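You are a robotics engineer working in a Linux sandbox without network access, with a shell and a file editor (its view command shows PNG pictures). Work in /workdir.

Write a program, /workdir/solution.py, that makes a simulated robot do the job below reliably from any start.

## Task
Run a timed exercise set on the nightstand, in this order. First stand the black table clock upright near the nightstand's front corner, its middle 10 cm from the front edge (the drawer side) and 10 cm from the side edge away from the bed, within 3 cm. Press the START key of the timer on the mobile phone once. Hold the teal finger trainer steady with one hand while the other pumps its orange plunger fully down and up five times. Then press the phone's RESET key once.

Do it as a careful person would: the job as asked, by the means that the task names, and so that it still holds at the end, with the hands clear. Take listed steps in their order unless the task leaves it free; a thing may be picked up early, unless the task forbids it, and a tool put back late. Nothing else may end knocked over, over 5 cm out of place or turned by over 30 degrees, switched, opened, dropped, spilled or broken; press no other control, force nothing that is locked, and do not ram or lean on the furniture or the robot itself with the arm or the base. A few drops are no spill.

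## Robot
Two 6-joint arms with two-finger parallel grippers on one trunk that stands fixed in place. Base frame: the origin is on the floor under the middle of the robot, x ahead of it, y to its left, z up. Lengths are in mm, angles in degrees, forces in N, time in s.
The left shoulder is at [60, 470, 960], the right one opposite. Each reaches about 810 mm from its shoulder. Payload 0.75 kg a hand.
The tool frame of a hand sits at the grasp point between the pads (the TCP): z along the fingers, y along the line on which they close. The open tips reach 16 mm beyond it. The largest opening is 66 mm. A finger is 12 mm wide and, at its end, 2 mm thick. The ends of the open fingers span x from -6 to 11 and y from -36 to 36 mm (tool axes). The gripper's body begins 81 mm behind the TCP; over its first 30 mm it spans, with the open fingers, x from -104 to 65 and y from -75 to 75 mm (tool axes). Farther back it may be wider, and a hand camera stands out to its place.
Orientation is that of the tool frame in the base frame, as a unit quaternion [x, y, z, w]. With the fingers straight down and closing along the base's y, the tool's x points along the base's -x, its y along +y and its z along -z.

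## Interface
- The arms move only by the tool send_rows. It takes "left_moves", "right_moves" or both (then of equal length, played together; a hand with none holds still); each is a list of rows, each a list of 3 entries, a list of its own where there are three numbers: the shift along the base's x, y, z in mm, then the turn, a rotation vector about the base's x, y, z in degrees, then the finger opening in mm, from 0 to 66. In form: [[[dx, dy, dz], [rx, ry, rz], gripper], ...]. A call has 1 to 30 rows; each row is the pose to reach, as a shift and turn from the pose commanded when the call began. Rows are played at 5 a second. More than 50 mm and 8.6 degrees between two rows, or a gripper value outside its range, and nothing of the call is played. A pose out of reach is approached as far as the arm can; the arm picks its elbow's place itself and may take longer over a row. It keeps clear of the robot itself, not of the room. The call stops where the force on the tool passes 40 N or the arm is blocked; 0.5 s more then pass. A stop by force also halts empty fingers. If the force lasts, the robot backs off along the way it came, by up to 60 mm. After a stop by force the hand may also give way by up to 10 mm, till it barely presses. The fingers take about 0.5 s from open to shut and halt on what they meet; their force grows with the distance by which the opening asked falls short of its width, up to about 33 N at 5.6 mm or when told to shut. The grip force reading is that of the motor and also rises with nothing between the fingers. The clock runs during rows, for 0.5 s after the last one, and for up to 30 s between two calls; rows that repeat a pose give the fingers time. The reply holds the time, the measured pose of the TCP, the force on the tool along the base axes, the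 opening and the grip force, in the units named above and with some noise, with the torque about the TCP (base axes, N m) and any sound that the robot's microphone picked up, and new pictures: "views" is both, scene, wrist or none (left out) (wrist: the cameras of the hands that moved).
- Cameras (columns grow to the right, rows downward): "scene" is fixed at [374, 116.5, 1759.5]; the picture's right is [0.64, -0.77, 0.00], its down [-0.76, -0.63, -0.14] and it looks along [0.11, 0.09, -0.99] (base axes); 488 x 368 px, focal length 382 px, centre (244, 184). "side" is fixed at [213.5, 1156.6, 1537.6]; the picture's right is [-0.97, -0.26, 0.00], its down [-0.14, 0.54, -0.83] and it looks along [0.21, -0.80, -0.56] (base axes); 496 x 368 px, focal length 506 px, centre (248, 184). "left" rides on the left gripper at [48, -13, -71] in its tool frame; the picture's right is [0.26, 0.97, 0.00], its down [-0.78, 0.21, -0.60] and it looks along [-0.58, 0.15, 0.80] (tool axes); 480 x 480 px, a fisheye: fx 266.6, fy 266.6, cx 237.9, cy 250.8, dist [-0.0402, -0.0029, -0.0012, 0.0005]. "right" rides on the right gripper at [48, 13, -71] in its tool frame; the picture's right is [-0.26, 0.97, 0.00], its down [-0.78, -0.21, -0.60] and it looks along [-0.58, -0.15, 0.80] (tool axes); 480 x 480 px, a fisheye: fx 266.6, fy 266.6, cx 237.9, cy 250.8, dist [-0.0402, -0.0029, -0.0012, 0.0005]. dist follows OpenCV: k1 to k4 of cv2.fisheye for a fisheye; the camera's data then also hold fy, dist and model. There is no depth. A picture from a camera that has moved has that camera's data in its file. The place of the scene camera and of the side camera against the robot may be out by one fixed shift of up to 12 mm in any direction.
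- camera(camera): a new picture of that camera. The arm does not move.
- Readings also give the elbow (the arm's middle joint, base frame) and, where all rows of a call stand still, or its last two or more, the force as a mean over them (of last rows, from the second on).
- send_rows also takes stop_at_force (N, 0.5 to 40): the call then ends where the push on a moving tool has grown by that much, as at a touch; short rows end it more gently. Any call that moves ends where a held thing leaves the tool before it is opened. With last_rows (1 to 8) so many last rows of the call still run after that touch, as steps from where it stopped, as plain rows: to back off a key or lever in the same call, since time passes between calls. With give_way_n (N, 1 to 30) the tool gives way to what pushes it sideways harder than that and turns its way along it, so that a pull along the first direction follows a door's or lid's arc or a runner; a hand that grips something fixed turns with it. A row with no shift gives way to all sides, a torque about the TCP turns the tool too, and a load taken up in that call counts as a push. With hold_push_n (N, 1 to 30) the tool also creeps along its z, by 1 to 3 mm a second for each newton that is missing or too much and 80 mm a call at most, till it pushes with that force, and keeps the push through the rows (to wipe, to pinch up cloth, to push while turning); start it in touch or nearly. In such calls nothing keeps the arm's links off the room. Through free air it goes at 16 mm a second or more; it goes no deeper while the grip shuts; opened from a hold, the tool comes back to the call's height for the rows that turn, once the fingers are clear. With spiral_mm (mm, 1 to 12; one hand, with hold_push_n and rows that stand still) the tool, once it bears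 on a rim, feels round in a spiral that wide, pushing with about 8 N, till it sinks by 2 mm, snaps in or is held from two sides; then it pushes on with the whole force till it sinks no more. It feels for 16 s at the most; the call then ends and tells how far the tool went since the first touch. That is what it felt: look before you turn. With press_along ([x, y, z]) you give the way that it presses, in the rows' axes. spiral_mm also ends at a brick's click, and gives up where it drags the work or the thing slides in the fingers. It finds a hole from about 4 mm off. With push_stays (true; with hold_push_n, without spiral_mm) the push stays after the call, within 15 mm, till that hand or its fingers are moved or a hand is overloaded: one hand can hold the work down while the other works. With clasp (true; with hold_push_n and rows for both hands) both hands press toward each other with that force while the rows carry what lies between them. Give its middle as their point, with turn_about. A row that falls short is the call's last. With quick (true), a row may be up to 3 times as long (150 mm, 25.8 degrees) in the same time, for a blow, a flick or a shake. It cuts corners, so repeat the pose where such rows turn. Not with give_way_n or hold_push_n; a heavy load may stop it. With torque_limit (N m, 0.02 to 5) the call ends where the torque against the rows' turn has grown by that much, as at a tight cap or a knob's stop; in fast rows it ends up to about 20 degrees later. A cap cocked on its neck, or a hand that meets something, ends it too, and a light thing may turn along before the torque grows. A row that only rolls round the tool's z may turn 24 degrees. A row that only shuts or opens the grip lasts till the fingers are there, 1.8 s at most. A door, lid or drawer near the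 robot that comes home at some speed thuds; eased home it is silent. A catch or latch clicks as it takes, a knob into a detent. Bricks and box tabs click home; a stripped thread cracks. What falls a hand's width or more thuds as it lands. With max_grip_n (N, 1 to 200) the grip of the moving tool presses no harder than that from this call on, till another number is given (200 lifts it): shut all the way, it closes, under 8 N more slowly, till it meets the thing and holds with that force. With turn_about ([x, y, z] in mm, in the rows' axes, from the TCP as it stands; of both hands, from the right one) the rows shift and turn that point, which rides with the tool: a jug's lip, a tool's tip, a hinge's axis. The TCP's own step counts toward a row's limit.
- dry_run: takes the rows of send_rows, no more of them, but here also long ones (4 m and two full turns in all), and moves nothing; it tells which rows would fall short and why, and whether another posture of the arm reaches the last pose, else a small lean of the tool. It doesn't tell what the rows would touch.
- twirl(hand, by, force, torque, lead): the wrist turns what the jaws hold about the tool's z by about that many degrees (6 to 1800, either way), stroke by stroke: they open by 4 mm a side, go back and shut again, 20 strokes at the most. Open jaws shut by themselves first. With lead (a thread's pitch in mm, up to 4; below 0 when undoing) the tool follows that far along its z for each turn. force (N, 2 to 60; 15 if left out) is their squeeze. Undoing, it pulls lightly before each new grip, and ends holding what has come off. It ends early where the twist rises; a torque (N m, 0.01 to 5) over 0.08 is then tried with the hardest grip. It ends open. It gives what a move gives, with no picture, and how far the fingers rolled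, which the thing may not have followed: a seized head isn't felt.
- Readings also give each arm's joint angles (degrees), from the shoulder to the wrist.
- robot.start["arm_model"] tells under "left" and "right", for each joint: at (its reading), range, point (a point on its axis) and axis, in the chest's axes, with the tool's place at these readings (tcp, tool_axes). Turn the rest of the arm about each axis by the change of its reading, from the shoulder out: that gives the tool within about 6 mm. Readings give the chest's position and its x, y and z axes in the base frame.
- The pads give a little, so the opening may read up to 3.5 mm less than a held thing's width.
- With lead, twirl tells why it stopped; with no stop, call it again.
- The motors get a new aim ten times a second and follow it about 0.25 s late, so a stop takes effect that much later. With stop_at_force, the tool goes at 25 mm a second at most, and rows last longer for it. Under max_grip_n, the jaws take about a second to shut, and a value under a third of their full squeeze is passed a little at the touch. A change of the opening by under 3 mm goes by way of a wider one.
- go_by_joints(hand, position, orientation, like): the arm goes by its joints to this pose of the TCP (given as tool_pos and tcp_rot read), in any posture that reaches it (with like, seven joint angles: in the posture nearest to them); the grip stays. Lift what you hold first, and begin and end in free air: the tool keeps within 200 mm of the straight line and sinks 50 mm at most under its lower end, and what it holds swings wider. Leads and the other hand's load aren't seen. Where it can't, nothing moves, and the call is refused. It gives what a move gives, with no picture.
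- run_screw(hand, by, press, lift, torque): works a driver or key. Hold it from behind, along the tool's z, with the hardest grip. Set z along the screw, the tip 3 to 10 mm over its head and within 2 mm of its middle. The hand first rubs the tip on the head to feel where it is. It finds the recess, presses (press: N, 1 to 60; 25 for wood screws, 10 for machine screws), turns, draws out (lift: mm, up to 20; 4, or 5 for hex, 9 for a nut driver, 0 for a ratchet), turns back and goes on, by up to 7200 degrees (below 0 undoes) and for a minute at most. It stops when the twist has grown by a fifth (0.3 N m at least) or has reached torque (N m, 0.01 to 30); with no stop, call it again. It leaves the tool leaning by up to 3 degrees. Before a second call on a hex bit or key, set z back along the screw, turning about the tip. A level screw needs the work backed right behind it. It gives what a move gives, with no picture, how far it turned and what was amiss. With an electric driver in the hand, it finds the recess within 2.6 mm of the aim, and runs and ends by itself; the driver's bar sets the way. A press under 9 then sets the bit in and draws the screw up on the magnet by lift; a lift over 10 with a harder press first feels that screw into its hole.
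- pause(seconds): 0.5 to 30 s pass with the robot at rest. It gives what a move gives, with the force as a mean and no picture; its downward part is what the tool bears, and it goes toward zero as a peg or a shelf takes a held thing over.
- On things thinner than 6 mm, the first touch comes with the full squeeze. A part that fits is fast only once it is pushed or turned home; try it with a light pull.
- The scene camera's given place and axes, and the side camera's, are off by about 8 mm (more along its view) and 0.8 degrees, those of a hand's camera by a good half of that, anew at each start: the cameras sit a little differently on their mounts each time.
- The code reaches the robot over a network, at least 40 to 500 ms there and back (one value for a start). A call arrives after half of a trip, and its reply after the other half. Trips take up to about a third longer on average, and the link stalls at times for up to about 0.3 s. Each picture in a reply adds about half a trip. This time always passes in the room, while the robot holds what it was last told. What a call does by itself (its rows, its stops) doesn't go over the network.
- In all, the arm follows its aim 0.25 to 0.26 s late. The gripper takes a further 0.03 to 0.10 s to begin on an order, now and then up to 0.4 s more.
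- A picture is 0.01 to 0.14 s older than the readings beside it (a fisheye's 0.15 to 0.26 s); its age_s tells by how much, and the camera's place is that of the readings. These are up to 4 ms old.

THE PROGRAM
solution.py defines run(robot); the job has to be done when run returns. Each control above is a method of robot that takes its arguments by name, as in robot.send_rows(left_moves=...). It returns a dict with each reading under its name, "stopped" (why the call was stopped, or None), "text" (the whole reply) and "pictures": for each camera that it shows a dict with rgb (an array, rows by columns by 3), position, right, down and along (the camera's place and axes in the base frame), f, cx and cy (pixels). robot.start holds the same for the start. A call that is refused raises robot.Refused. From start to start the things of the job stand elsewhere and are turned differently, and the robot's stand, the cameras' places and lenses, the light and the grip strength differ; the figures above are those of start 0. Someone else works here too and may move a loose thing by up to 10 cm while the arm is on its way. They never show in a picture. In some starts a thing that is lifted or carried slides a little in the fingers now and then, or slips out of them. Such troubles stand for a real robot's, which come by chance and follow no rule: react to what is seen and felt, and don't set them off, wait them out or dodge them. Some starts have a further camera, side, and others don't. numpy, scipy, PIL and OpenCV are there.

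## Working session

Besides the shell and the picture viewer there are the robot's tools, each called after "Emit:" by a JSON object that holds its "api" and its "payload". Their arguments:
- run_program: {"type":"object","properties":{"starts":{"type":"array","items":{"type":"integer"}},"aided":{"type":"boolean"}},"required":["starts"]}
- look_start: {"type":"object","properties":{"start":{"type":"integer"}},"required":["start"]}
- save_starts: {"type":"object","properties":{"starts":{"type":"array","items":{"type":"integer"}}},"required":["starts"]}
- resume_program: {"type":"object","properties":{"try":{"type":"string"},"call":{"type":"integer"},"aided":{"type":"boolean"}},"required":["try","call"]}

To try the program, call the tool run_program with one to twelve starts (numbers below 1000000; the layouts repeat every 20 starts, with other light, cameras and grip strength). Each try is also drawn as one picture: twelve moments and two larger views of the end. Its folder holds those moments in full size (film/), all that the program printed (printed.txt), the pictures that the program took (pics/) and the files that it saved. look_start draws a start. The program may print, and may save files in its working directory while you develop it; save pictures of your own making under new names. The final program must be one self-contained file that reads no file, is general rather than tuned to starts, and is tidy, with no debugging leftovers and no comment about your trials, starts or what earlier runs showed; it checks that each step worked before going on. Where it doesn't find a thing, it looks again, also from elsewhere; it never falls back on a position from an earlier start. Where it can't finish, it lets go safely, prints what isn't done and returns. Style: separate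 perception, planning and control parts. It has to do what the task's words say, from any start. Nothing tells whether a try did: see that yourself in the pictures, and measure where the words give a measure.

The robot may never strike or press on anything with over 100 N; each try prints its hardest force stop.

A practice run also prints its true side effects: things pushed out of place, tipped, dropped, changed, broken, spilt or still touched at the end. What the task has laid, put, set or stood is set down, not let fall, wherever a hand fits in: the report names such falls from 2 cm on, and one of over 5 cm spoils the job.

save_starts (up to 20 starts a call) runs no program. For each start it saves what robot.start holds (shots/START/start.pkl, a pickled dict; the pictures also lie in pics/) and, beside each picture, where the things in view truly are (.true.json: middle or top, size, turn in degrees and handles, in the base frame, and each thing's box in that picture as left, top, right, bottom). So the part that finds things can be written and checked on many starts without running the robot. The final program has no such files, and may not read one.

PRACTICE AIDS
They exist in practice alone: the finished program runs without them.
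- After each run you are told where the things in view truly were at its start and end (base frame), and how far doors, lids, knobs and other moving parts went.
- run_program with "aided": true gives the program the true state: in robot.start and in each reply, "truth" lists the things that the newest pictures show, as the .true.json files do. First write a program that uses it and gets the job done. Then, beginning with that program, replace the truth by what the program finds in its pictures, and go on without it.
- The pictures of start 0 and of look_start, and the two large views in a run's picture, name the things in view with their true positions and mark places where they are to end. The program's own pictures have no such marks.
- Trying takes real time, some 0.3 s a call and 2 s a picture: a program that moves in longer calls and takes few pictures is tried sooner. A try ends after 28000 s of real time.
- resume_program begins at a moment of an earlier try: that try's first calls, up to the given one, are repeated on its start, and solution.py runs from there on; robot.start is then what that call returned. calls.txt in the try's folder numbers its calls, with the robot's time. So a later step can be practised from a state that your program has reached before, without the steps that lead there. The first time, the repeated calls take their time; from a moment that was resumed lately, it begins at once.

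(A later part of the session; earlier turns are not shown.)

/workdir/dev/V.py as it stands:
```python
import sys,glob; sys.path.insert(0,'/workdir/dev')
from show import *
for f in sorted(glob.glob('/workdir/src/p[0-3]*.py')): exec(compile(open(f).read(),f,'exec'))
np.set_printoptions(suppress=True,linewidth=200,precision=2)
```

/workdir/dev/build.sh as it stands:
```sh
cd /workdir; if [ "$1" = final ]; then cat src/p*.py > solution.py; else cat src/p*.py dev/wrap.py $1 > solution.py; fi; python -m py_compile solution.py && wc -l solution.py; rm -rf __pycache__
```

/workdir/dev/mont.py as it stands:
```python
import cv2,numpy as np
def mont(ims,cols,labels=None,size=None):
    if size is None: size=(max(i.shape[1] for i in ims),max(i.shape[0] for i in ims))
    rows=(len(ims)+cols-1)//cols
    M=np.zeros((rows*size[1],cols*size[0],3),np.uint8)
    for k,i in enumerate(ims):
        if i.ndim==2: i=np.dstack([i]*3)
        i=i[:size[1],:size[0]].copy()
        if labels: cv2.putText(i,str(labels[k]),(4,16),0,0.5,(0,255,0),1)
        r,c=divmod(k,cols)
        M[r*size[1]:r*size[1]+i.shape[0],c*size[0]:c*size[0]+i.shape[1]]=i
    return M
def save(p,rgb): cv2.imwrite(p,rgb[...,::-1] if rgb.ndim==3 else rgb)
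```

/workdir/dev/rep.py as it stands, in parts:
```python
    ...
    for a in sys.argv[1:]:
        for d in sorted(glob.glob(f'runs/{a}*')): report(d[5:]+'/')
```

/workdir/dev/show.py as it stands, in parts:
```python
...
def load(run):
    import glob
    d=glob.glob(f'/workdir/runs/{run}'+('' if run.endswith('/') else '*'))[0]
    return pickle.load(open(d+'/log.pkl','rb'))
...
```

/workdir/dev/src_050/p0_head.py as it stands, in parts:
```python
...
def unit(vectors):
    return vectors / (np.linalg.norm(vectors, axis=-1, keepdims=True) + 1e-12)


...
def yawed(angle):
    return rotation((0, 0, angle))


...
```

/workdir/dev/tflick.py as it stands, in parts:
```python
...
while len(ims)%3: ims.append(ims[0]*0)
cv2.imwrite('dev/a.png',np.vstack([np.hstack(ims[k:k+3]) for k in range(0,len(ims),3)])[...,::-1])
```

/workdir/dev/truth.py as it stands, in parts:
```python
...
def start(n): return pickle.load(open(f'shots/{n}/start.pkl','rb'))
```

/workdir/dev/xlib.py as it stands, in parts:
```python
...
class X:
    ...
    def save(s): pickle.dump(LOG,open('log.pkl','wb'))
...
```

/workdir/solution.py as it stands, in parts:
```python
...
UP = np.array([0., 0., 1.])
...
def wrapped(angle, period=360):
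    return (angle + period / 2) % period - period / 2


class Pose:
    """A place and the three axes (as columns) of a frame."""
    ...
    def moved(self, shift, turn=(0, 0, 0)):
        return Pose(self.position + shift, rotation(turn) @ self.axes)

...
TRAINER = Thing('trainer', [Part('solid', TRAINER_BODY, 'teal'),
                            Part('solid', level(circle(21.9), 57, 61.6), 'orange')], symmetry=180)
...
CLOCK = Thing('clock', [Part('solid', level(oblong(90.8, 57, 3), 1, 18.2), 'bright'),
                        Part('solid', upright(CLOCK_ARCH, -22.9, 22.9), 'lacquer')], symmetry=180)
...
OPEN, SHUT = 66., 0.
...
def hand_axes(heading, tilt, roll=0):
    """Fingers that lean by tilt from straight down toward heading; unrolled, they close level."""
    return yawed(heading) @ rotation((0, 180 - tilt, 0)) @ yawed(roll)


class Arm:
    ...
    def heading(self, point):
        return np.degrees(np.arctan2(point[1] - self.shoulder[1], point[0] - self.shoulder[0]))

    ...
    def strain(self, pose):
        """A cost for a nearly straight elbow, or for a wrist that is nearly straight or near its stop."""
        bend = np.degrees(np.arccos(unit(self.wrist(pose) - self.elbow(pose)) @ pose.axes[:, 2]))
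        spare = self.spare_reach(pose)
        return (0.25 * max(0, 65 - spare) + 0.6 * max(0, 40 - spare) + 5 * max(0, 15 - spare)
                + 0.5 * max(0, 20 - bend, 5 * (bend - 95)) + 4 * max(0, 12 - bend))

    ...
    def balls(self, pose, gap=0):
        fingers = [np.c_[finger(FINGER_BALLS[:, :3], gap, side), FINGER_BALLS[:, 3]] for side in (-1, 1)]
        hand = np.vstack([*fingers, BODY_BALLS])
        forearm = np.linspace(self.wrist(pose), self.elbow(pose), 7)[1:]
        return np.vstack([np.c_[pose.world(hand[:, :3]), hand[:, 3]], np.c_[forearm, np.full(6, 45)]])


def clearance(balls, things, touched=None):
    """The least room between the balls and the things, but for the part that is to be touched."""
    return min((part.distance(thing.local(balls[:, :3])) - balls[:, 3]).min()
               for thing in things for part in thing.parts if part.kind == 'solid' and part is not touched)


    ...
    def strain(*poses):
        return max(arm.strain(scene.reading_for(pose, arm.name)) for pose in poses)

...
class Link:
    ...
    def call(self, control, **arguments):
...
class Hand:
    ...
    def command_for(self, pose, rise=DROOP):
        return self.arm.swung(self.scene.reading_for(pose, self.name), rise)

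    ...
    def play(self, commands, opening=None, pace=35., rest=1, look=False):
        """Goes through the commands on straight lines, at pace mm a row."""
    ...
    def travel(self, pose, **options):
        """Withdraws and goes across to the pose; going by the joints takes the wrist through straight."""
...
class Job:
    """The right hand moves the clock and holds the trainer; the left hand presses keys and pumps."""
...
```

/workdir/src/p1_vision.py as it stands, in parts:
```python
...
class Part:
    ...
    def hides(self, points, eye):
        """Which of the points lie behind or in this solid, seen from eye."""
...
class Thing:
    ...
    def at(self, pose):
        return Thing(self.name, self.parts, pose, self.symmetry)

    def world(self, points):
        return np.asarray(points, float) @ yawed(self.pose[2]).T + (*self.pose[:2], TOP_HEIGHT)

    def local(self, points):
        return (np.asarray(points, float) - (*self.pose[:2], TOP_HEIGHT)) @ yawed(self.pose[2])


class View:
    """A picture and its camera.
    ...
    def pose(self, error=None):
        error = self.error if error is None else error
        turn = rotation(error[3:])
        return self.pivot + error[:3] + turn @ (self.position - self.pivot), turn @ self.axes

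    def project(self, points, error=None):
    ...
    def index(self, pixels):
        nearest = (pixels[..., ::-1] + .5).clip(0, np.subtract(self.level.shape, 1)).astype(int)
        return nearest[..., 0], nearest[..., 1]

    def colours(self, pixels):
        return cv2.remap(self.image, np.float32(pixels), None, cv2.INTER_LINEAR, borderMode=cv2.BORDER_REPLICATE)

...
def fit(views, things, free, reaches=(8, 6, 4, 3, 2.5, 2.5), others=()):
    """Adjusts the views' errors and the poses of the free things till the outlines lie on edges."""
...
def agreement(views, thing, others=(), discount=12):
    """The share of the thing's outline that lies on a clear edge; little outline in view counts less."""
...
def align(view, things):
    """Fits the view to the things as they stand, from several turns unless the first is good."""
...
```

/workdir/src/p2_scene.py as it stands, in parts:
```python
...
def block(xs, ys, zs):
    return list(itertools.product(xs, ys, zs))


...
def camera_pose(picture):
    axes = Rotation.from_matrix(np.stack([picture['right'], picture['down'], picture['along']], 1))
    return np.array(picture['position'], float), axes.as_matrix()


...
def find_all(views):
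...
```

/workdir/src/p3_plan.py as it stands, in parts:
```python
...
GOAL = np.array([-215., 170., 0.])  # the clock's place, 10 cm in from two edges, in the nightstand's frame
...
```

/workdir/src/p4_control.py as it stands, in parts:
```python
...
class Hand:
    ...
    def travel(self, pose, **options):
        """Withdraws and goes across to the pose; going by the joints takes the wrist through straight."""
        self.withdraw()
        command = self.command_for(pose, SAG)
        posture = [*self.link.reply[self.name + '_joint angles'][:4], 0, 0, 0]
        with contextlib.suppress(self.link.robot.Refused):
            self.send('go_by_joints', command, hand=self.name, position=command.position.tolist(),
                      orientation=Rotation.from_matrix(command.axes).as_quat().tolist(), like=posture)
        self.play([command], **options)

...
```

View /workdir/runs/051_start205/film.png

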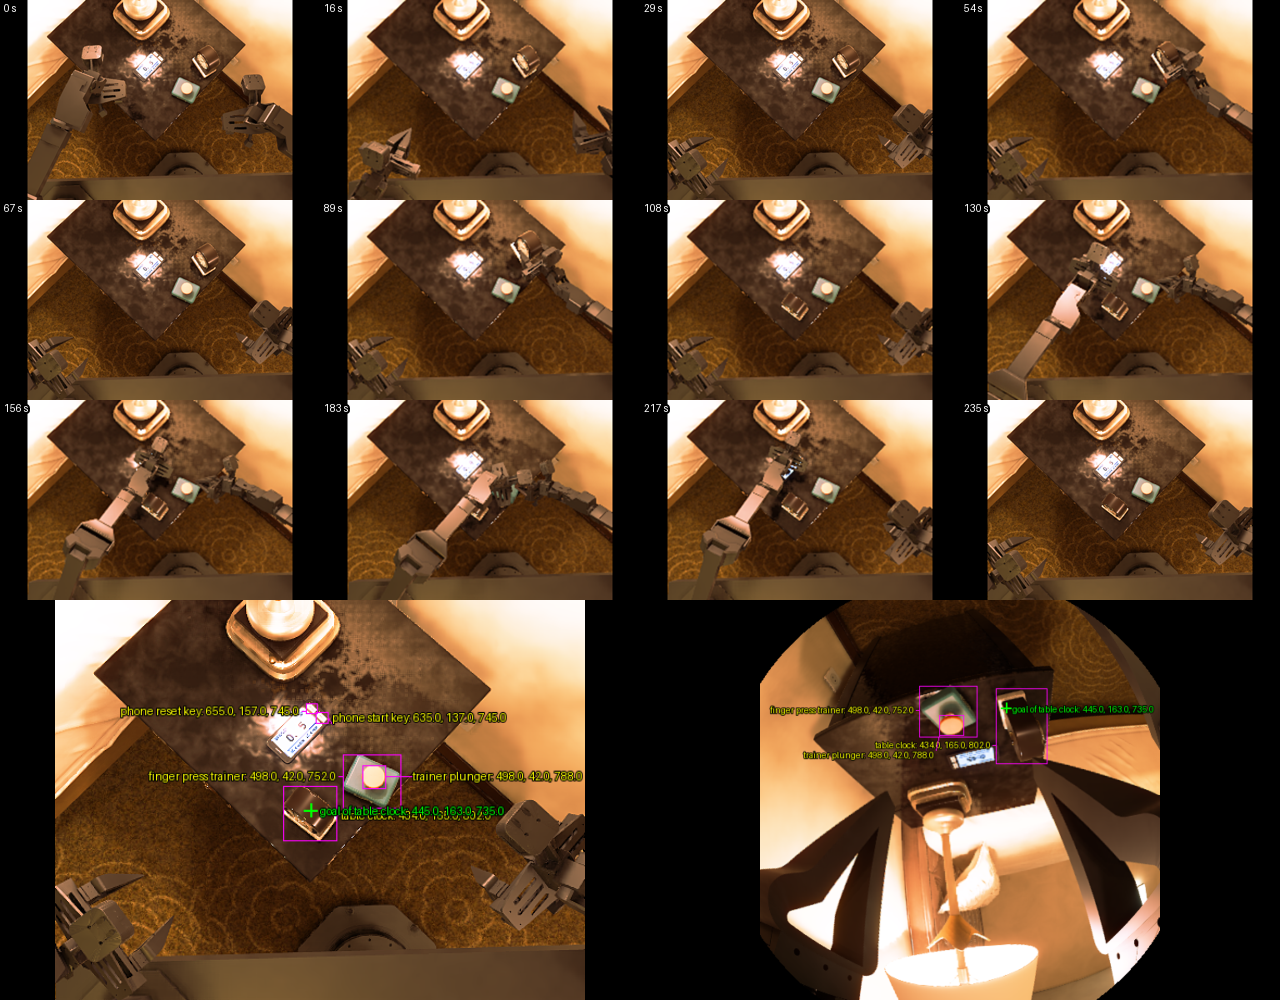

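```bash
cd /workdir; cat > dev/verify.py <<'E'
"""Screens (after START, before RESET, after RESET) and the trainer's side faces, from a try's pictures alone."""
from U import *
import json,os
def pic(f):
    p=json.load(open(f[:-4]+'.json')); p['rgb']=cv2.imread(f)[...,::-1]; return p
def view(f):
    p=pic(f); pos,A=camera_pose(p); fixed='scene' in f or 'side' in f
    return View(p,pos,A,pos if fixed else pos+60*A[:,2],np.zeros(6),[9,9,11,.6,.6,.6] if fixed else [8,8,8,3,3,3])
def screen(f,things,res=.8):
    v=view(f); ph=things[0]; best=None
    for s in [(0,0,0)]+[tuple(k*12*np.eye(3)[a]) for a in range(2) for k in(-1,1)]+block((-12,12),(-12,12),(0,)):
        v.error=np.r_[s,0,0,0.]; fit([v],[ph],[],(30,24,16,10,6,4,3)); sc=agreement([v],ph)
        if best is None or sc>best[0]: best=sc,v.error
    v.error=best[1]
    x,y=np.meshgrid(np.arange(-66,68,res),np.arange(33,-33,-res))
    return v.colours(v.project(ph.world(np.stack([x,y,0*x+9.5],-1)))).clip(0,255).astype(np.uint8)
def faces(files,things):
    tr=things[1]; out={}
    for f in files:
        v=view(f)
        for s in (-1,1):
            n=yawed(tr.pose[2])@(s,0,0); mid=tr.world((37*s,0,18)); e=v.pose()[0]-mid; q=unit(e)@n*v.focal/np.linalg.norm(e)
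            if q>out.get(s,(0.1,))[0] and v.usable[v.index(v.project(mid))]: out[s]=(q,v)
    ims=[]
    for s in (-1,1):
        if s not in out: ims.append(np.zeros((82,168,3),np.uint8)); continue
        v=out[s][1]; align(v,things); t=tr.at(tr.pose); fit([v],[t],[],(6,4,3))
        y,z=np.meshgrid(np.arange(-40,40,.48)*s,np.arange(38,-1,-.48)); im=v.colours(v.project(t.world(np.stack([0*y+37*s,y,z],-1))))
        ims.append((255*((im-im.min())/(np.percentile(im,99)-im.min())).clip(0,1)**.7).astype(np.uint8))
    return ims
ims=[];lab=[]
for a in sys.argv[1:]:
  for d in sorted(glob.glob(f'runs/{a}*')):
    F=sorted(glob.glob(d+'/pics/*.png')); last=max(i for i,f in enumerate(F) if 'scene' in os.path.basename(f)); final=F[last:]
    things=find_all([view(f) for f in final])
    before=F[:last]; lefts=[f for f in before if f.endswith('left.png')]
    r=max(i for i,f in enumerate(before) if f.endswith('right.png')); after_start=[f for f in before[:r] if f.endswith('left.png')][-1]
    calls=[l.split() for l in open(d+'/calls.txt')]; P=[i for i,c in enumerate(calls) if c[3]=='pause']; ends=[i for i in P if i+1 not in P and float(calls[i][1])-float(calls[i-1][1])>6]
    print(d[5:],'presses',len(ends),'clock miss as seen %.0f'%np.linalg.norm(things[3].pose[:2]-things[2].world(GOAL)[:2]),'s from START click to picture after %.1f, to RESET hover %.1f'%(float(calls[ends[0]+2][1])-float(calls[ends[0]-1][1]), float(calls[min(i for i in P if i>ends[0])-3][1])-float(calls[ends[0]-1][1])))
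    ims+=[screen(f,things) for f in (after_start,lefts[-2],lefts[-1])]+faces(final+lefts[-6:-1],things); lab+=[d.split('start')[1],'','','','']
save('dev/a.png',cv2.resize(mont(ims,5,lab),None,fx=1.5,fy=1.5,interpolation=cv2.INTER_CUBIC))
E
timeout 550 python dev/verify.py 051
```

```text
051_start200 presses 2 clock miss as seen 9 s from START click to picture after 9.7, to RESET hover 56.0
051_start201 presses 2 clock miss as seen 8 s from START click to picture after 9.1, to RESET hover 51.2
051_start202 presses 2 clock miss as seen 7 s from START click to picture after 9.6, to RESET hover 59.3
051_start203 presses 2 clock miss as seen 11 s from START click to picture after 9.4, to RESET hover 55.4
051_start204 presses 2 clock miss as seen 11 s from START click to picture after 9.4, to RESET hover 55.7
051_start205 presses 2 clock miss as seen 10 s from START click to picture after 9.1, to RESET hover 53.7
051_start206 presses 2 clock miss as seen 11 s from START click to picture after 9.2, to RESET hover 53.5
051_start207 presses 2 clock miss as seen 10 s from START click to picture after 9.4, to RESET hover 59.8
051_start208 presses 2 clock miss as seen 10 s from START click to picture after 9.8, to RESET hover 56.6
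051_start209 presses 2 clock miss as seen 10 s from START click to picture after 9.9, to RESET hover 61.9
```

View /workdir/dev/a.png

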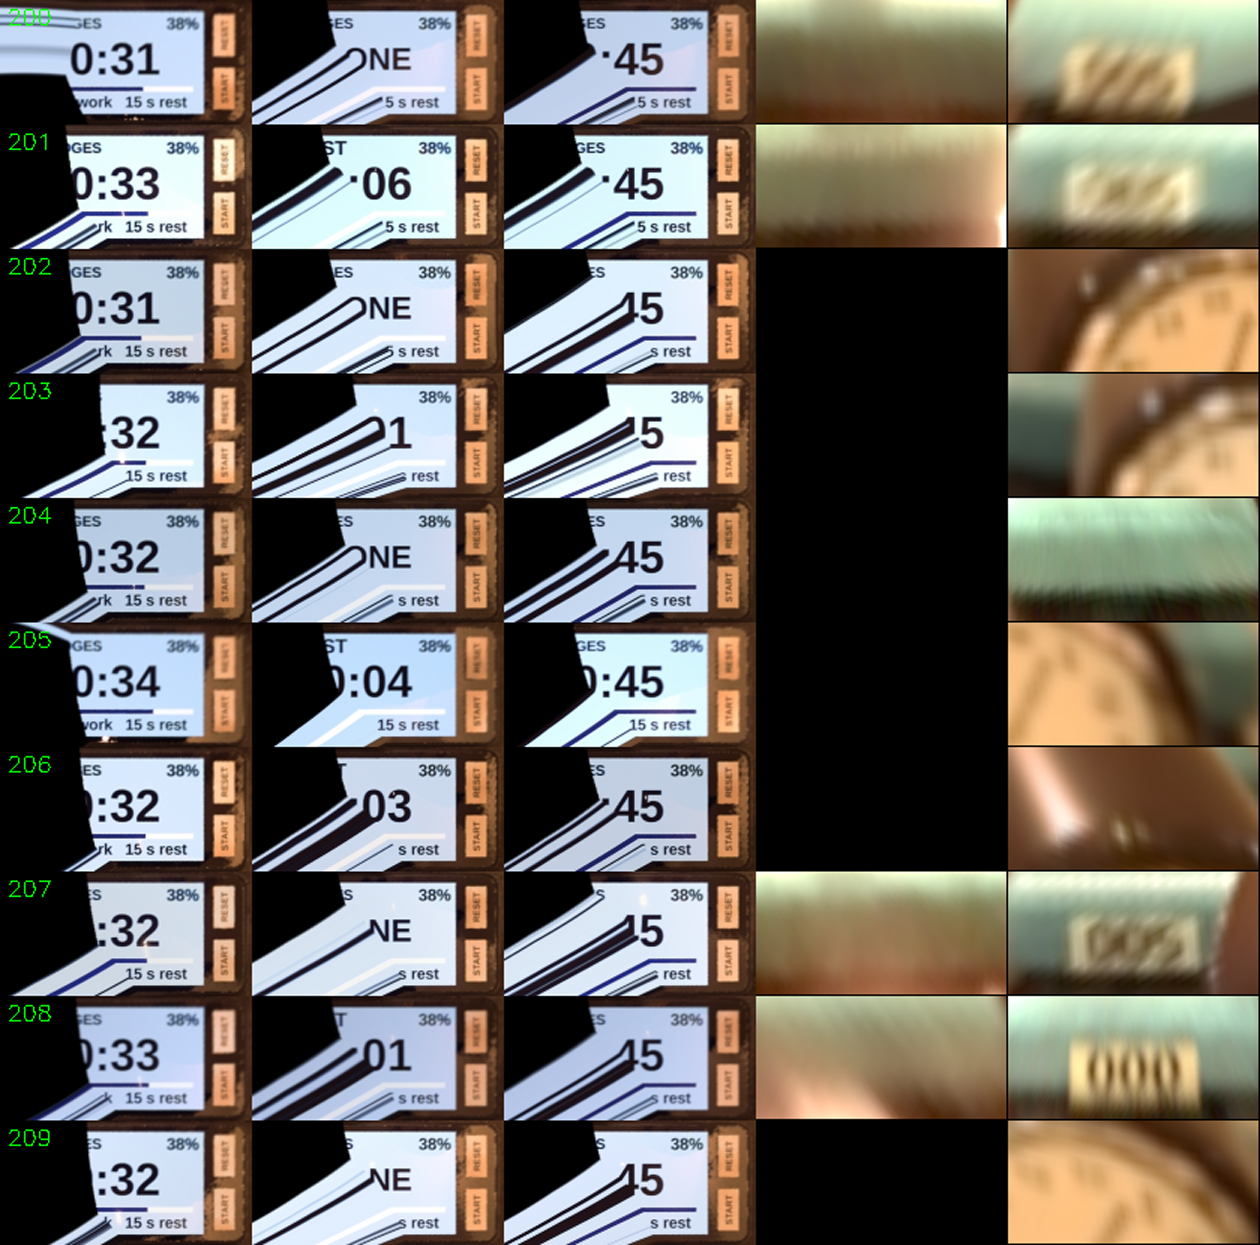

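```bash
cd /workdir; ls runs/051_start208/pics | grep png | tail -18 | tr '\n' ' '; echo; cat > dev/verify2.py <<'E'
"""The trainer's counter side, in the best pictures taken after the pumping."""
src=open('dev/verify.py').read(); exec(src[:src.index('ims=[];lab=[]\nfor a')])
ims=[];lab=[]
for a in sys.argv[1:]:
  for d in sorted(glob.glob(f'runs/{a}*')):
    F=sorted(glob.glob(d+'/pics/*.png')); last=max(i for i,f in enumerate(F) if 'scene' in os.path.basename(f)); final=F[last:]
    things=find_all([view(f) for f in final]); tr=things[1]
    r=max(i for i,f in enumerate(F[:last]) if f.endswith('right.png')); num=[int(os.path.basename(f)[:3]) for f in F]
    k=next(i for i in range(r+2,last) if num[i]-num[i-1]>12); opts=[]
    for f in F[k:]:
        v=view(f)
        for s in (-1,1):
            n=yawed(tr.pose[2])@(s,0,0); mid=tr.world((37*s,0,15)); e=v.pose()[0]-mid; q=unit(e)@n*v.focal/np.linalg.norm(e)
            hid=any(p.hides(things[3].local(mid[None]),things[3].local(v.pose()[0]))[0] for p in things[3].parts)
            if q>.1 and not hid and v.usable[v.index(v.project(mid))]: opts.append((q,s,f,v))
    opts=sorted(opts,key=lambda o:-o[0])[:4]
    for q,s,f,v in opts:
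        align(v,things); t=tr.at(tr.pose); fit([v],[t],[],(6,4,3))
        y,z=np.meshgrid(np.arange(-40,40,.35)*s,np.arange(36,-2,-.35)); im=v.colours(v.project(t.world(np.stack([0*y+37*s,y,z],-1))))
        ims.append((255*((im-im.min())/(np.percentile(im,99)-im.min())).clip(0,1)**.7).astype(np.uint8)); lab.append(d.split('start')[1]+' '+os.path.basename(f)[:-4])
    for _ in range(4-len(opts)): ims.append(np.zeros((10,10,3),np.uint8)); lab.append('')
    calls=[l.split() for l in open(d+'/calls.txt')]; cams=[i for i,c in enumerate(calls) if c[3]=='camera']; c0=cams[-len(final)-1]
    J=[i for i,c in enumerate(calls) if c[3]=='go_by_joints' and i>c0]
    print(d[5:],'first picture after pumping',os.path.basename(F[k]),'calls between pumper travel and holder leaving',J[1]-J[0]-1)
save('dev/a.png',mont(ims,4,lab))
E
timeout 550 python dev/verify2.py 051
```

```text
052_right.png 054_right.png 056_left.png 058_left.png 059_left.png 060_left.png 074_left.png 075_right.png 080_left.png 081_left.png 103_left.png 104_left.png 105_left.png 121_left.png 128_scene.png 129_right.png 130_left.png 131_side.png 
051_start200 first picture after pumping 107_left.png calls between pumper travel and holder leaving 16
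051_start201 first picture after pumping 108_left.png calls between pumper travel and holder leaving 17
051_start202 first picture after pumping 115_left.png calls between pumper travel and holder leaving 17
051_start203 first picture after pumping 107_left.png calls between pumper travel and holder leaving 17
051_start204 first picture after pumping 113_left.png calls between pumper travel and holder leaving 18
051_start205 first picture after pumping 132_left.png calls between pumper travel and holder leaving 18
051_start206 first picture after pumping 108_left.png calls between pumper travel and holder leaving 17
051_start207 first picture after pumping 106_left.png calls between pumper travel and holder leaving 19
051_start208 first picture after pumping 103_left.png calls between pumper travel and holder leaving 16
051_start209 first picture after pumping 104_left.png calls between pumper travel and holder leaving 18
```

View /workdir/dev/a.png

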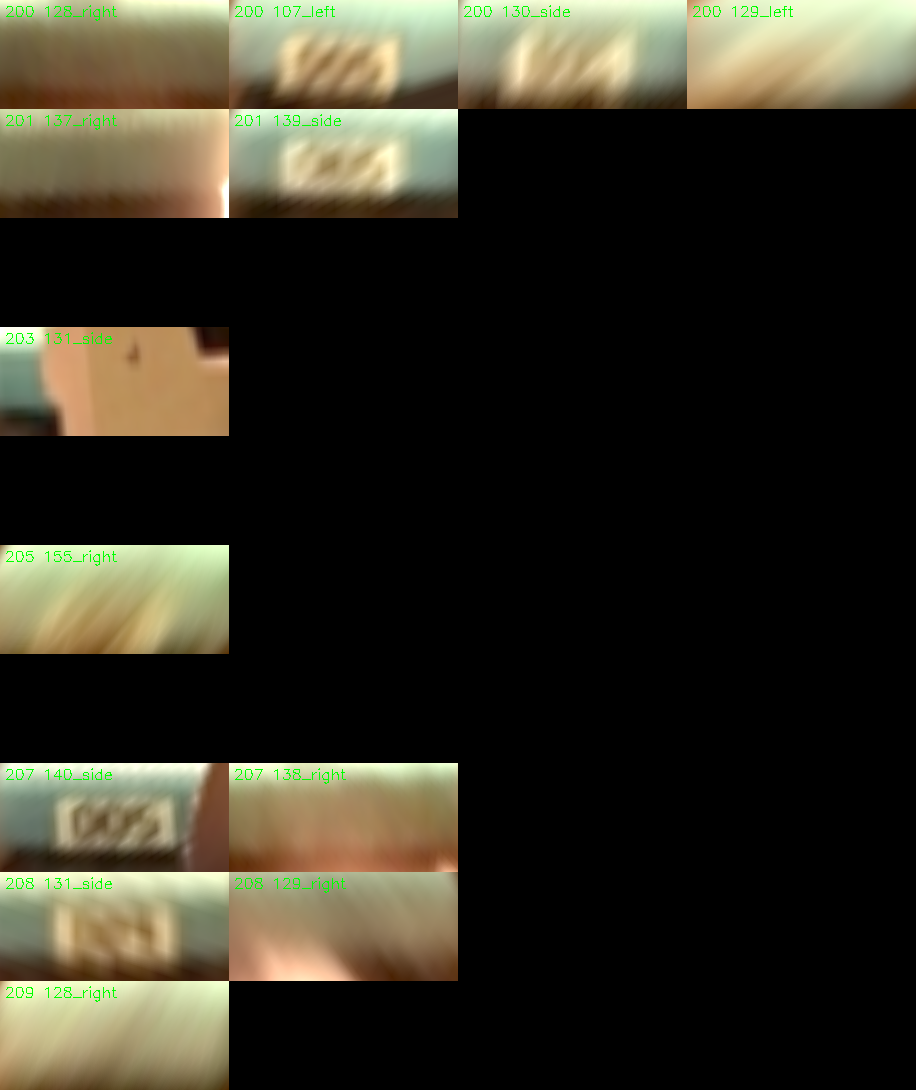

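```bash
cd /workdir; cp solution.py dev/final_051.py; for d in runs/051*; do echo -n "$d $(tail -1 $d/calls.txt | cut -d' ' -f1); "; done; echo; cat > dev/x.py <<'E'

def run(robot):
    """Check only: a close look at the trainer's counter at the end of a replayed try."""
    first = pickle.load(open('/workdir/runs/050_start140/log.pkl', 'rb'))[0][1]
    for k in ('arm_model', 'chest position', 'chest axes'): robot.start.setdefault(k, first[k])
    job = Job(robot); T = {}
    for c in ('left', 'right', 'scene'):
        for t in job.link.call('camera', camera=c).get('truth', []): T[t['name']] = t
    f = lambda k: (*T[k]['centre'][:2], T[k]['yaw'])
    tr, clock = TRAINER.at(f('finger press trainer')), CLOCK.at(f('table clock'))
    mid, n = tr.world((-37, 0, 14)), yawed(tr.pose[2]) @ (-1, 0, 0); opts = []
    for hand in job.hands:
        for aside, dist, z, tilt, look in itertools.product(range(-45, 46, 15), (70, 100, 130), (110, 140, 180), range(0, 41, 10), range(-45, 46, 15)):
            eye = mid + yawed(aside) @ n * dist + z * UP
            axes = hand_axes(np.degrees(np.arctan2(-n[1], -n[0])) + aside + look, tilt); pose = Pose(eye - axes @ (48, 0, -71), axes)
            ray = unit(mid - eye)
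            if ray @ axes @ (-.58, 0, .8) < .8 or ray @ axes @ (0, 0, 1) < 0 or (ray @ axes)[0] < -.62: continue
            if abs(wrapped(hand.arm.heading(eye) - np.degrees(np.arctan2(axes[1, 0], axes[0, 0])) - 180)) > 140: continue
            if hand.arm.strain(pose) > 10 or clearance(hand.arm.balls(pose, OPEN), [tr, clock]) < 10: continue
            if any(p.hides(clock.local(mid[None]), clock.local(eye))[0] for p in clock.parts): continue
            opts.append((-(ray @ n) / np.linalg.norm(mid - eye), hand, pose))
    _, hand, pose = max(opts, key=lambda o: o[0])
    with contextlib.suppress(Upset):
        hand.travel(pose.moved(70 * UP), opening=OPEN); hand.play([hand.command_for(pose)], rest=3)
    r = job.link.call('camera', camera=hand.name); v = job.scene.view(r, hand.name); align(v, [tr]); 
    y, z = np.meshgrid(-np.arange(-48, 48, .4), np.arange(44, -10, -.4))
    cv2.imwrite('counter.png', v.colours(v.project(tr.world(np.stack([0 * y - 37, y, z], -1)))).clip(0, 255).astype(np.uint8)[..., ::-1])
E
sh dev/build.sh dev/x.py
```

```text
runs/051_start200 104; runs/051_start201 114; runs/051_start202 122; runs/051_start203 106; runs/051_start204 113; runs/051_start205 129; runs/051_start206 109; runs/051_start207 113; runs/051_start208 105; runs/051_start209 104; 
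1394 solution.py
```

Emit:
{"api": "resume_program", "payload": {"try": "051_start200", "call": 104, "aided": true}}

```text
start 200: the program ran to its end; ended at 217 s after 7 calls; force stops 0; side effects: none; picture: runs/052_start200/film.png
truly, at the start (base frame, mm): table clock middle [538.0, -73.0, 802.0], turned -149.0 degrees; nightstand top top [559.0, 262.0, 735.0], turned -135.0 degrees; phone start key middle [600.0, 101.0, 745.0], slid to -0.0 (shut 0.0, open 1.0); finger press trainer middle [503.0, 47.0, 752.0], turned -123.0 degrees; trainer plunger middle [503.0, 47.0, 788.0], slid to -0.0 (shut 0.0, open 15.0); phone reset key middle [620.0, 121.0, 745.0], slid to -0.0 (shut 0.0, open 1.0); mobile phone middle [573.0, 148.0, 740.0], turned -45.0 degrees
truly, at the end (base frame, mm): table clock middle [401.0, 133.0, 802.0], turned -139.0 degrees; nightstand top top [559.0, 262.0, 735.0], turned -135.0 degrees; phone start key middle [600.0, 102.0, 745.0], slid to -0.0 (shut 0.0, open 1.0); finger press trainer middle [503.0, 48.0, 752.0], turned -123.0 degrees; trainer plunger middle [503.0, 48.0, 788.0], slid to -0.0 (shut 0.0, open 15.0); phone reset key middle [620.0, 121.0, 745.0], slid to -0.0 (shut 0.0, open 1.0); mobile phone middle [573.0, 149.0, 740.0], turned -45.0 degrees; bedside lamp switch middle [709.0, 197.0, 782.0], slid to -0.0 (shut 0.0, open 4.0); top nightstand drawer middle [622.0, 218.0, 600.0], slid to 0.0 (shut 0.0, open 330.0); bedside lamp middle [799.0, 177.0, 1132.0], turned -135.0 degrees
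truly, parts that move: phone start key slides from 0 (shut) to 1 (open) mm: -0 at the start, -0 to 1 on the way, -0 at the end; trainer plunger slides from 0 (shut) to 15 (open) mm: -0 at the start, -0 to 15 on the way, -0 at the end; phone reset key slides from 0 (shut) to 1 (open) mm: -0 at the start, -0 to 1 on the way, -0 at the end; bedside lamp switch slides from 0 (shut) to 4 (open) mm: -0 at the start, -0 to -0 on the way, -0 at the end; top nightstand drawer slides from 0 (shut) to 330 (open) mm: 0 at the start, 0 to 0 on the way, 0 at the end
```

View /workdir/runs/052_start200/counter.png

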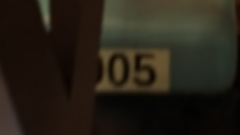

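Emit:
{"api": "resume_program", "payload": {"try": "051_start201", "call": 114, "aided": true}}

```text
start 201: the program ran to its end; ended at 212 s after 7 calls; force stops 0; side effects: none; picture: runs/053_start201/film.png
truly, at the start (base frame, mm): table clock middle [551.0, 15.0, 802.0], turned -149.0 degrees; nightstand top top [523.0, 297.0, 735.0], turned -135.0 degrees; phone start key middle [565.0, 137.0, 745.0], slid to -0.0 (shut 0.0, open 1.0); finger press trainer middle [433.0, 47.0, 752.0], turned -131.0 degrees; trainer plunger middle [433.0, 47.0, 788.0], slid to -0.0 (shut 0.0, open 15.0); phone reset key middle [584.0, 157.0, 745.0], slid to -0.0 (shut 0.0, open 1.0); mobile phone middle [537.0, 184.0, 740.0], turned -45.0 degrees; bedside lamp switch middle [673.0, 232.0, 782.0], slid to -0.0 (shut 0.0, open 4.0); bedside lamp middle [764.0, 212.0, 1132.0], turned -135.0 degrees
truly, at the end (base frame, mm): table clock middle [366.0, 165.0, 802.0], turned -135.0 degrees; nightstand top top [523.0, 297.0, 735.0], turned -135.0 degrees; phone start key middle [564.0, 137.0, 745.0], slid to -0.0 (shut 0.0, open 1.0); finger press trainer middle [433.0, 47.0, 752.0], turned -131.0 degrees; trainer plunger middle [433.0, 47.0, 788.0], slid to -0.0 (shut 0.0, open 15.0); phone reset key middle [584.0, 157.0, 745.0], slid to -0.0 (shut 0.0, open 1.0); mobile phone middle [537.0, 184.0, 740.0], turned -45.0 degrees; bedside lamp switch middle [673.0, 232.0, 782.0], slid to -0.0 (shut 0.0, open 4.0); top nightstand drawer middle [586.0, 253.0, 600.0], slid to 0.0 (shut 0.0, open 330.0); bedside lamp middle [764.0, 212.0, 1132.0], turned -135.0 degrees
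truly, parts that move: phone start key slides from 0 (shut) to 1 (open) mm: -0 at the start, -0 to 1 on the way, -0 at the end; trainer plunger slides from 0 (shut) to 15 (open) mm: -0 at the start, -0 to 15 on the way, -0 at the end; phone reset key slides from 0 (shut) to 1 (open) mm: -0 at the start, -0 to 1 on the way, -0 at the end; bedside lamp switch slides from 0 (shut) to 4 (open) mm: -0 at the start, -0 to -0 on the way, -0 at the end; top nightstand drawer slides from 0 (shut) to 330 (open) mm: 0 at the start, 0 to 0 on the way, 0 at the end
```

Emit:
{"api": "resume_program", "payload": {"try": "051_start202", "call": 122, "aided": true}}

```text
start 202: the program ran to its end; ended at 252 s after 7 calls; force stops 0; side effects: none; picture: runs/054_start202/film.png
truly, at the start (base frame, mm): table clock middle [525.0, -50.0, 802.0], turned -149.0 degrees; nightstand top top [523.0, 297.0, 735.0], turned -135.0 degrees; phone start key middle [565.0, 137.0, 745.0], slid to -0.0 (shut 0.0, open 1.0); finger press trainer middle [444.0, 65.0, 752.0], turned 128.0 degrees; trainer plunger middle [444.0, 65.0, 788.0], slid to -0.0 (shut 0.0, open 15.0); phone reset key middle [584.0, 157.0, 745.0], slid to -0.0 (shut 0.0, open 1.0); mobile phone middle [537.0, 184.0, 740.0], turned -45.0 degrees; bedside lamp switch middle [673.0, 232.0, 782.0], slid to -0.0 (shut 0.0, open 4.0); bedside lamp middle [764.0, 212.0, 1132.0], turned -135.0 degrees; top nightstand drawer middle [586.0, 253.0, 600.0], slid to 0.0 (shut 0.0, open 330.0)
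truly, at the end (base frame, mm): table clock middle [367.0, 165.0, 802.0], turned -135.0 degrees; nightstand top top [523.0, 297.0, 735.0], turned -135.0 degrees; phone start key middle [565.0, 137.0, 745.0], slid to -0.0 (shut 0.0, open 1.0); finger press trainer middle [444.0, 66.0, 752.0], turned 128.0 degrees; trainer plunger middle [444.0, 66.0, 788.0], slid to -0.0 (shut 0.0, open 15.0); phone reset key middle [584.0, 157.0, 745.0], slid to -0.0 (shut 0.0, open 1.0); mobile phone middle [537.0, 184.0, 740.0], turned -45.0 degrees; bedside lamp switch middle [673.0, 232.0, 782.0], slid to -0.0 (shut 0.0, open 4.0); bedside lamp middle [764.0, 212.0, 1132.0], turned -135.0 degrees; top nightstand drawer middle [586.0, 253.0, 600.0], slid to 0.0 (shut 0.0, open 330.0)
truly, parts that move: phone start key slides from 0 (shut) to 1 (open) mm: -0 at the start, -0 to 1 on the way, -0 at the end; trainer plunger slides from 0 (shut) to 15 (open) mm: -0 at the start, -0 to 15 on the way, -0 at the end; phone reset key slides from 0 (shut) to 1 (open) mm: -0 at the start, -0 to 1 on the way, -0 at the end; bedside lamp switch slides from 0 (shut) to 4 (open) mm: -0 at the start, -0 to -0 on the way, -0 at the end; top nightstand drawer slides from 0 (shut) to 330 (open) mm: 0 at the start, 0 to 0 on the way, 0 at the end
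```

Emit:
{"api": "resume_program", "payload": {"try": "051_start203", "call": 106, "aided": true}}

```text
start 203: the program ran to its end; ended at 208 s after 7 calls; force stops 0; side effects: none; picture: runs/055_start203/film.png
truly, at the start (base frame, mm): table clock middle [560.0, -72.0, 802.0], turned -149.0 degrees; nightstand top top [523.0, 226.0, 735.0], turned -135.0 degrees; phone start key middle [565.0, 66.0, 745.0], slid to -0.0 (shut 0.0, open 1.0); finger press trainer middle [463.0, 1.0, 752.0], turned 120.0 degrees; trainer plunger middle [463.0, 1.0, 788.0], slid to -0.0 (shut 0.0, open 15.0); phone reset key middle [584.0, 86.0, 745.0], slid to -0.0 (shut 0.0, open 1.0); mobile phone middle [537.0, 113.0, 740.0], turned -45.0 degrees; bedside lamp switch middle [673.0, 161.0, 782.0], slid to -0.0 (shut 0.0, open 4.0)
truly, at the end (base frame, mm): table clock middle [367.0, 102.0, 802.0], turned -146.0 degrees; nightstand top top [523.0, 226.0, 735.0], turned -135.0 degrees; phone start key middle [564.0, 66.0, 745.0], slid to -0.0 (shut 0.0, open 1.0); finger press trainer middle [463.0, 1.0, 752.0], turned 120.0 degrees; trainer plunger middle [463.0, 1.0, 788.0], slid to -0.0 (shut 0.0, open 15.0); phone reset key middle [584.0, 86.0, 745.0], slid to -0.0 (shut 0.0, open 1.0); mobile phone middle [537.0, 113.0, 740.0], turned -45.0 degrees; bedside lamp switch middle [673.0, 161.0, 782.0], slid to -0.0 (shut 0.0, open 4.0); top nightstand drawer middle [586.0, 182.0, 600.0], slid to 0.0 (shut 0.0, open 330.0); bedside lamp middle [764.0, 142.0, 1132.0], turned -135.0 degrees
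truly, parts that move: phone start key slides from 0 (shut) to 1 (open) mm: -0 at the start, -0 to 1 on the way, -0 at the end; trainer plunger slides from 0 (shut) to 15 (open) mm: -0 at the start, -0 to 15 on the way, -0 at the end; phone reset key slides from 0 (shut) to 1 (open) mm: -0 at the start, -0 to 1 on the way, -0 at the end; bedside lamp switch slides from 0 (shut) to 4 (open) mm: -0 at the start, -0 to -0 on the way, -0 at the end; top nightstand drawer slides from 0 (shut) to 330 (open) mm: 0 at the start, 0 to 0 on the way, 0 at the end
```

Emit:
{"api": "resume_program", "payload": {"try": "051_start204", "call": 113, "aided": true}}

```text
start 204: the program ran to its end; ended at 223 s after 7 calls; force stops 0; side effects: none; picture: runs/056_start204/film.png
truly, at the start (base frame, mm): table clock middle [521.0, -42.0, 802.0], turned -149.0 degrees; nightstand top top [523.0, 297.0, 735.0], turned -135.0 degrees; phone start key middle [565.0, 137.0, 745.0], slid to -0.0 (shut 0.0, open 1.0); finger press trainer middle [452.0, 47.0, 752.0], turned 119.0 degrees; trainer plunger middle [452.0, 47.0, 788.0], slid to -0.0 (shut 0.0, open 15.0); phone reset key middle [584.0, 157.0, 745.0], slid to -0.0 (shut 0.0, open 1.0); mobile phone middle [537.0, 184.0, 740.0], turned -45.0 degrees
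truly, at the end (base frame, mm): table clock middle [365.0, 170.0, 802.0], turned -134.0 degrees; nightstand top top [523.0, 297.0, 735.0], turned -135.0 degrees; phone start key middle [565.0, 137.0, 745.0], slid to -0.0 (shut 0.0, open 1.0); finger press trainer middle [452.0, 48.0, 752.0], turned 119.0 degrees; trainer plunger middle [452.0, 48.0, 788.0], slid to -0.0 (shut 0.0, open 15.0); phone reset key middle [585.0, 156.0, 745.0], slid to -0.0 (shut 0.0, open 1.0); mobile phone middle [538.0, 184.0, 740.0], turned -45.0 degrees; bedside lamp switch middle [673.0, 232.0, 782.0], slid to -0.0 (shut 0.0, open 4.0); bedside lamp middle [764.0, 212.0, 1132.0], turned -135.0 degrees; top nightstand drawer middle [586.0, 253.0, 600.0], slid to 0.0 (shut 0.0, open 330.0)
truly, parts that move: phone start key slides from 0 (shut) to 1 (open) mm: -0 at the start, -0 to 1 on the way, -0 at the end; trainer plunger slides from 0 (shut) to 15 (open) mm: -0 at the start, -0 to 15 on the way, -0 at the end; phone reset key slides from 0 (shut) to 1 (open) mm: -0 at the start, -0 to 1 on the way, -0 at the end; bedside lamp switch slides from 0 (shut) to 4 (open) mm: -0 at the start, -0 to -0 on the way, -0 at the end; top nightstand drawer slides from 0 (shut) to 330 (open) mm: 0 at the start, 0 to 0 on the way, 0 at the end
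```

Emit:
{"api": "resume_program", "payload": {"try": "051_start205", "call": 129, "aided": true}}

```text
start 205: the program ran to its end; ended at 241 s after 7 calls; force stops 0; side effects: none; picture: runs/057_start205/film.png
truly, at the start (base frame, mm): table clock middle [605.0, -39.0, 802.0], turned -149.0 degrees; nightstand top top [594.0, 297.0, 735.0], turned -135.0 degrees; phone start key middle [635.0, 137.0, 745.0], slid to -0.0 (shut 0.0, open 1.0); finger press trainer middle [499.0, 42.0, 752.0], turned -27.0 degrees; trainer plunger middle [499.0, 42.0, 788.0], slid to -0.0 (shut 0.0, open 15.0); phone reset key middle [655.0, 157.0, 745.0], slid to -0.0 (shut 0.0, open 1.0); mobile phone middle [608.0, 184.0, 740.0], turned -45.0 degrees; bedside lamp switch middle [744.0, 232.0, 782.0], slid to -0.0 (shut 0.0, open 4.0); bedside lamp middle [834.0, 212.0, 1132.0], turned -135.0 degrees
truly, at the end (base frame, mm): table clock middle [434.0, 165.0, 802.0], turned -129.0 degrees; nightstand top top [594.0, 297.0, 735.0], turned -135.0 degrees; phone start key middle [635.0, 137.0, 745.0], slid to -0.0 (shut 0.0, open 1.0); finger press trainer middle [516.0, 132.0, 752.0], turned -32.0 degrees; trainer plunger middle [516.0, 132.0, 788.0], slid to -0.0 (shut 0.0, open 15.0); phone reset key middle [655.0, 157.0, 745.0], slid to -0.0 (shut 0.0, open 1.0); mobile phone middle [608.0, 184.0, 740.0], turned -45.0 degrees; top nightstand drawer middle [657.0, 253.0, 600.0], slid to 0.0 (shut 0.0, open 330.0); bedside lamp switch middle [744.0, 232.0, 782.0], slid to -0.0 (shut 0.0, open 4.0)
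truly, parts that move: phone start key slides from 0 (shut) to 1 (open) mm: -0 at the start, -0 to 1 on the way, -0 at the end; trainer plunger slides from 0 (shut) to 15 (open) mm: -0 at the start, -0 to 15 on the way, -0 at the end; phone reset key slides from 0 (shut) to 1 (open) mm: -0 at the start, -0 to 1 on the way, -0 at the end; bedside lamp switch slides from 0 (shut) to 4 (open) mm: -0 at the start, -0 to -0 on the way, -0 at the end; top nightstand drawer slides from 0 (shut) to 330 (open) mm: 0 at the start, 0 to 0 on the way, 0 at the end
```

Emit:
{"api": "resume_program", "payload": {"try": "051_start206", "call": 109, "aided": true}}

```text
start 206: the program ran to its end; ended at 204 s after 7 calls; force stops 0; side effects: none; picture: runs/058_start206/film.png
truly, at the start (base frame, mm): table clock middle [464.0, -13.0, 802.0], turned -149.0 degrees; nightstand top top [488.0, 332.0, 735.0], turned -135.0 degrees; phone start key middle [529.0, 172.0, 745.0], slid to -0.0 (shut 0.0, open 1.0); finger press trainer middle [404.0, 93.0, 752.0], turned 148.0 degrees; trainer plunger middle [404.0, 93.0, 788.0], slid to -0.0 (shut 0.0, open 15.0); phone reset key middle [549.0, 192.0, 745.0], slid to -0.0 (shut 0.0, open 1.0); mobile phone middle [502.0, 219.0, 740.0], turned -45.0 degrees; bedside lamp switch middle [638.0, 267.0, 782.0], slid to -0.0 (shut 0.0, open 4.0); bedside lamp middle [728.0, 247.0, 1132.0], turned -135.0 degrees; top nightstand drawer middle [551.0, 288.0, 600.0], slid to 0.0 (shut 0.0, open 330.0)
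truly, at the end (base frame, mm): table clock middle [335.0, 210.0, 802.0], turned -121.0 degrees; nightstand top top [488.0, 332.0, 735.0], turned -135.0 degrees; phone start key middle [529.0, 172.0, 745.0], slid to -0.0 (shut 0.0, open 1.0); finger press trainer middle [404.0, 93.0, 752.0], turned 148.0 degrees; trainer plunger middle [404.0, 93.0, 788.0], slid to -0.0 (shut 0.0, open 15.0); phone reset key middle [549.0, 192.0, 745.0], slid to -0.0 (shut 0.0, open 1.0); mobile phone middle [502.0, 219.0, 740.0], turned -45.0 degrees; bedside lamp switch middle [638.0, 267.0, 782.0], slid to -0.0 (shut 0.0, open 4.0); bedside lamp middle [728.0, 247.0, 1132.0], turned -135.0 degrees; top nightstand drawer middle [551.0, 288.0, 600.0], slid to 0.0 (shut 0.0, open 330.0)
truly, parts that move: phone start key slides from 0 (shut) to 1 (open) mm: -0 at the start, -0 to 1 on the way, -0 at the end; trainer plunger slides from 0 (shut) to 15 (open) mm: -0 at the start, -0 to 15 on the way, -0 at the end; phone reset key slides from 0 (shut) to 1 (open) mm: -0 at the start, -0 to 1 on the way, -0 at the end; bedside lamp switch slides from 0 (shut) to 4 (open) mm: -0 at the start, -0 to -0 on the way, -0 at the end; top nightstand drawer slides from 0 (shut) to 330 (open) mm: 0 at the start, 0 to 0 on the way, 0 at the end
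```

Emit:
{"api": "resume_program", "payload": {"try": "051_start208", "call": 105, "aided": true}}

```text
start 208: the program ran to its end; ended at 227 s after 7 calls; force stops 0; side effects: none; picture: runs/059_start208/film.png
truly, at the start (base frame, mm): table clock middle [537.0, -34.0, 802.0], turned -149.0 degrees; nightstand top top [523.0, 297.0, 735.0], turned -135.0 degrees; phone start key middle [565.0, 137.0, 745.0], slid to -0.0 (shut 0.0, open 1.0); finger press trainer middle [460.0, 62.0, 752.0], turned -76.0 degrees; trainer plunger middle [460.0, 62.0, 788.0], slid to -0.0 (shut 0.0, open 15.0); phone reset key middle [584.0, 157.0, 745.0], slid to -0.0 (shut 0.0, open 1.0); mobile phone middle [537.0, 184.0, 740.0], turned -45.0 degrees; bedside lamp switch middle [673.0, 232.0, 782.0], slid to -0.0 (shut 0.0, open 4.0); bedside lamp middle [764.0, 212.0, 1132.0], turned -135.0 degrees; top nightstand drawer middle [586.0, 253.0, 600.0], slid to 0.0 (shut 0.0, open 330.0)
truly, at the end (base frame, mm): table clock middle [363.0, 164.0, 802.0], turned -136.0 degrees; nightstand top top [523.0, 297.0, 735.0], turned -135.0 degrees; phone start key middle [564.0, 137.0, 745.0], slid to -0.0 (shut 0.0, open 1.0); finger press trainer middle [460.0, 62.0, 752.0], turned -76.0 degrees; trainer plunger middle [460.0, 62.0, 788.0], slid to -0.0 (shut 0.0, open 15.0); phone reset key middle [584.0, 156.0, 745.0], slid to -0.0 (shut 0.0, open 1.0); mobile phone middle [537.0, 184.0, 740.0], turned -45.0 degrees; bedside lamp switch middle [673.0, 232.0, 782.0], slid to -0.0 (shut 0.0, open 4.0); top nightstand drawer middle [586.0, 253.0, 600.0], slid to 0.0 (shut 0.0, open 330.0); bedside lamp middle [764.0, 212.0, 1132.0], turned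 -135.0 degrees
truly, parts that move: phone start key slides from 0 (shut) to 1 (open) mm: -0 at the start, -0 to 1 on the way, -0 at the end; trainer plunger slides from 0 (shut) to 15 (open) mm: -0 at the start, -0 to 15 on the way, -0 at the end; phone reset key slides from 0 (shut) to 1 (open) mm: -0 at the start, -0 to 1 on the way, -0 at the end; bedside lamp switch slides from 0 (shut) to 4 (open) mm: -0 at the start, -0 to -0 on the way, -0 at the end; top nightstand drawer slides from 0 (shut) to 330 (open) mm: 0 at the start, 0 to 0 on the way, 0 at the end
```

Emit:
{"api": "resume_program", "payload": {"try": "051_start209", "call": 104, "aided": true}}

```text
start 209: the program ran to its end; ended at 229 s after 7 calls; force stops 0; side effects: none; picture: runs/060_start209/film.png
truly, at the start (base frame, mm): table clock middle [543.0, -61.0, 802.0], turned -149.0 degrees; nightstand top top [559.0, 262.0, 735.0], turned -135.0 degrees; phone start key middle [600.0, 101.0, 745.0], slid to -0.0 (shut 0.0, open 1.0); finger press trainer middle [473.0, 15.0, 752.0], turned 152.0 degrees; trainer plunger middle [473.0, 15.0, 788.0], slid to -0.0 (shut 0.0, open 15.0); phone reset key middle [620.0, 121.0, 745.0], slid to -0.0 (shut 0.0, open 1.0); mobile phone middle [573.0, 148.0, 740.0], turned -45.0 degrees; bedside lamp switch middle [709.0, 197.0, 782.0], slid to -0.0 (shut 0.0, open 4.0); bedside lamp middle [799.0, 177.0, 1132.0], turned -135.0 degrees
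truly, at the end (base frame, mm): table clock middle [400.0, 133.0, 802.0], turned -139.0 degrees; nightstand top top [559.0, 262.0, 735.0], turned -135.0 degrees; phone start key middle [600.0, 102.0, 745.0], slid to -0.0 (shut 0.0, open 1.0); finger press trainer middle [473.0, 15.0, 752.0], turned 152.0 degrees; trainer plunger middle [473.0, 15.0, 788.0], slid to -0.0 (shut 0.0, open 15.0); phone reset key middle [620.0, 121.0, 745.0], slid to -0.0 (shut 0.0, open 1.0); mobile phone middle [573.0, 149.0, 740.0], turned -45.0 degrees; bedside lamp switch middle [709.0, 197.0, 782.0], slid to -0.0 (shut 0.0, open 4.0); bedside lamp middle [799.0, 177.0, 1132.0], turned -135.0 degrees; top nightstand drawer middle [622.0, 218.0, 600.0], slid to 0.0 (shut 0.0, open 330.0)
truly, parts that move: phone start key slides from 0 (shut) to 1 (open) mm: -0 at the start, -0 to 1 on the way, -0 at the end; trainer plunger slides from 0 (shut) to 15 (open) mm: -0 at the start, -0 to 15 on the way, -0 at the end; phone reset key slides from 0 (shut) to 1 (open) mm: -0 at the start, -0 to 1 on the way, -0 at the end; bedside lamp switch slides from 0 (shut) to 4 (open) mm: -0 at the start, -0 to -0 on the way, -0 at the end; top nightstand drawer slides from 0 (shut) to 330 (open) mm: 0 at the start, 0 to 0 on the way, 0 at the end
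```

```bash
cd /workdir; sh dev/build.sh final; cmp solution.py runs/051_start200/solution.py && echo "final restored, identical to the file that was tried"; cat runs/05[2-9]*/printed.txt runs/060*/printed.txt | head; python - <<'E'
import sys,glob; sys.path.insert(0,'dev')
from mont import *
ims=[];lab=[]
for d in sorted(glob.glob('runs/05[2-9]*')+glob.glob('runs/060*')):
    im=cv2.imread(d+'/counter.png')
    if im is None: print('no picture',d); continue
    im=im[...,::-1].astype(float); im=(255*((im-im.min())/(np.percentile(im,99.5)-im.min())).clip(0,1)**.7).astype(np.uint8)
    ims.append(cv2.resize(im,None,fx=1.5,fy=1.5)); lab.append(d.split('start')[1])
save('dev/a.png',mont(ims,3,lab))
E
```

```text
1334 solution.py
final restored, identical to the file that was tried
```

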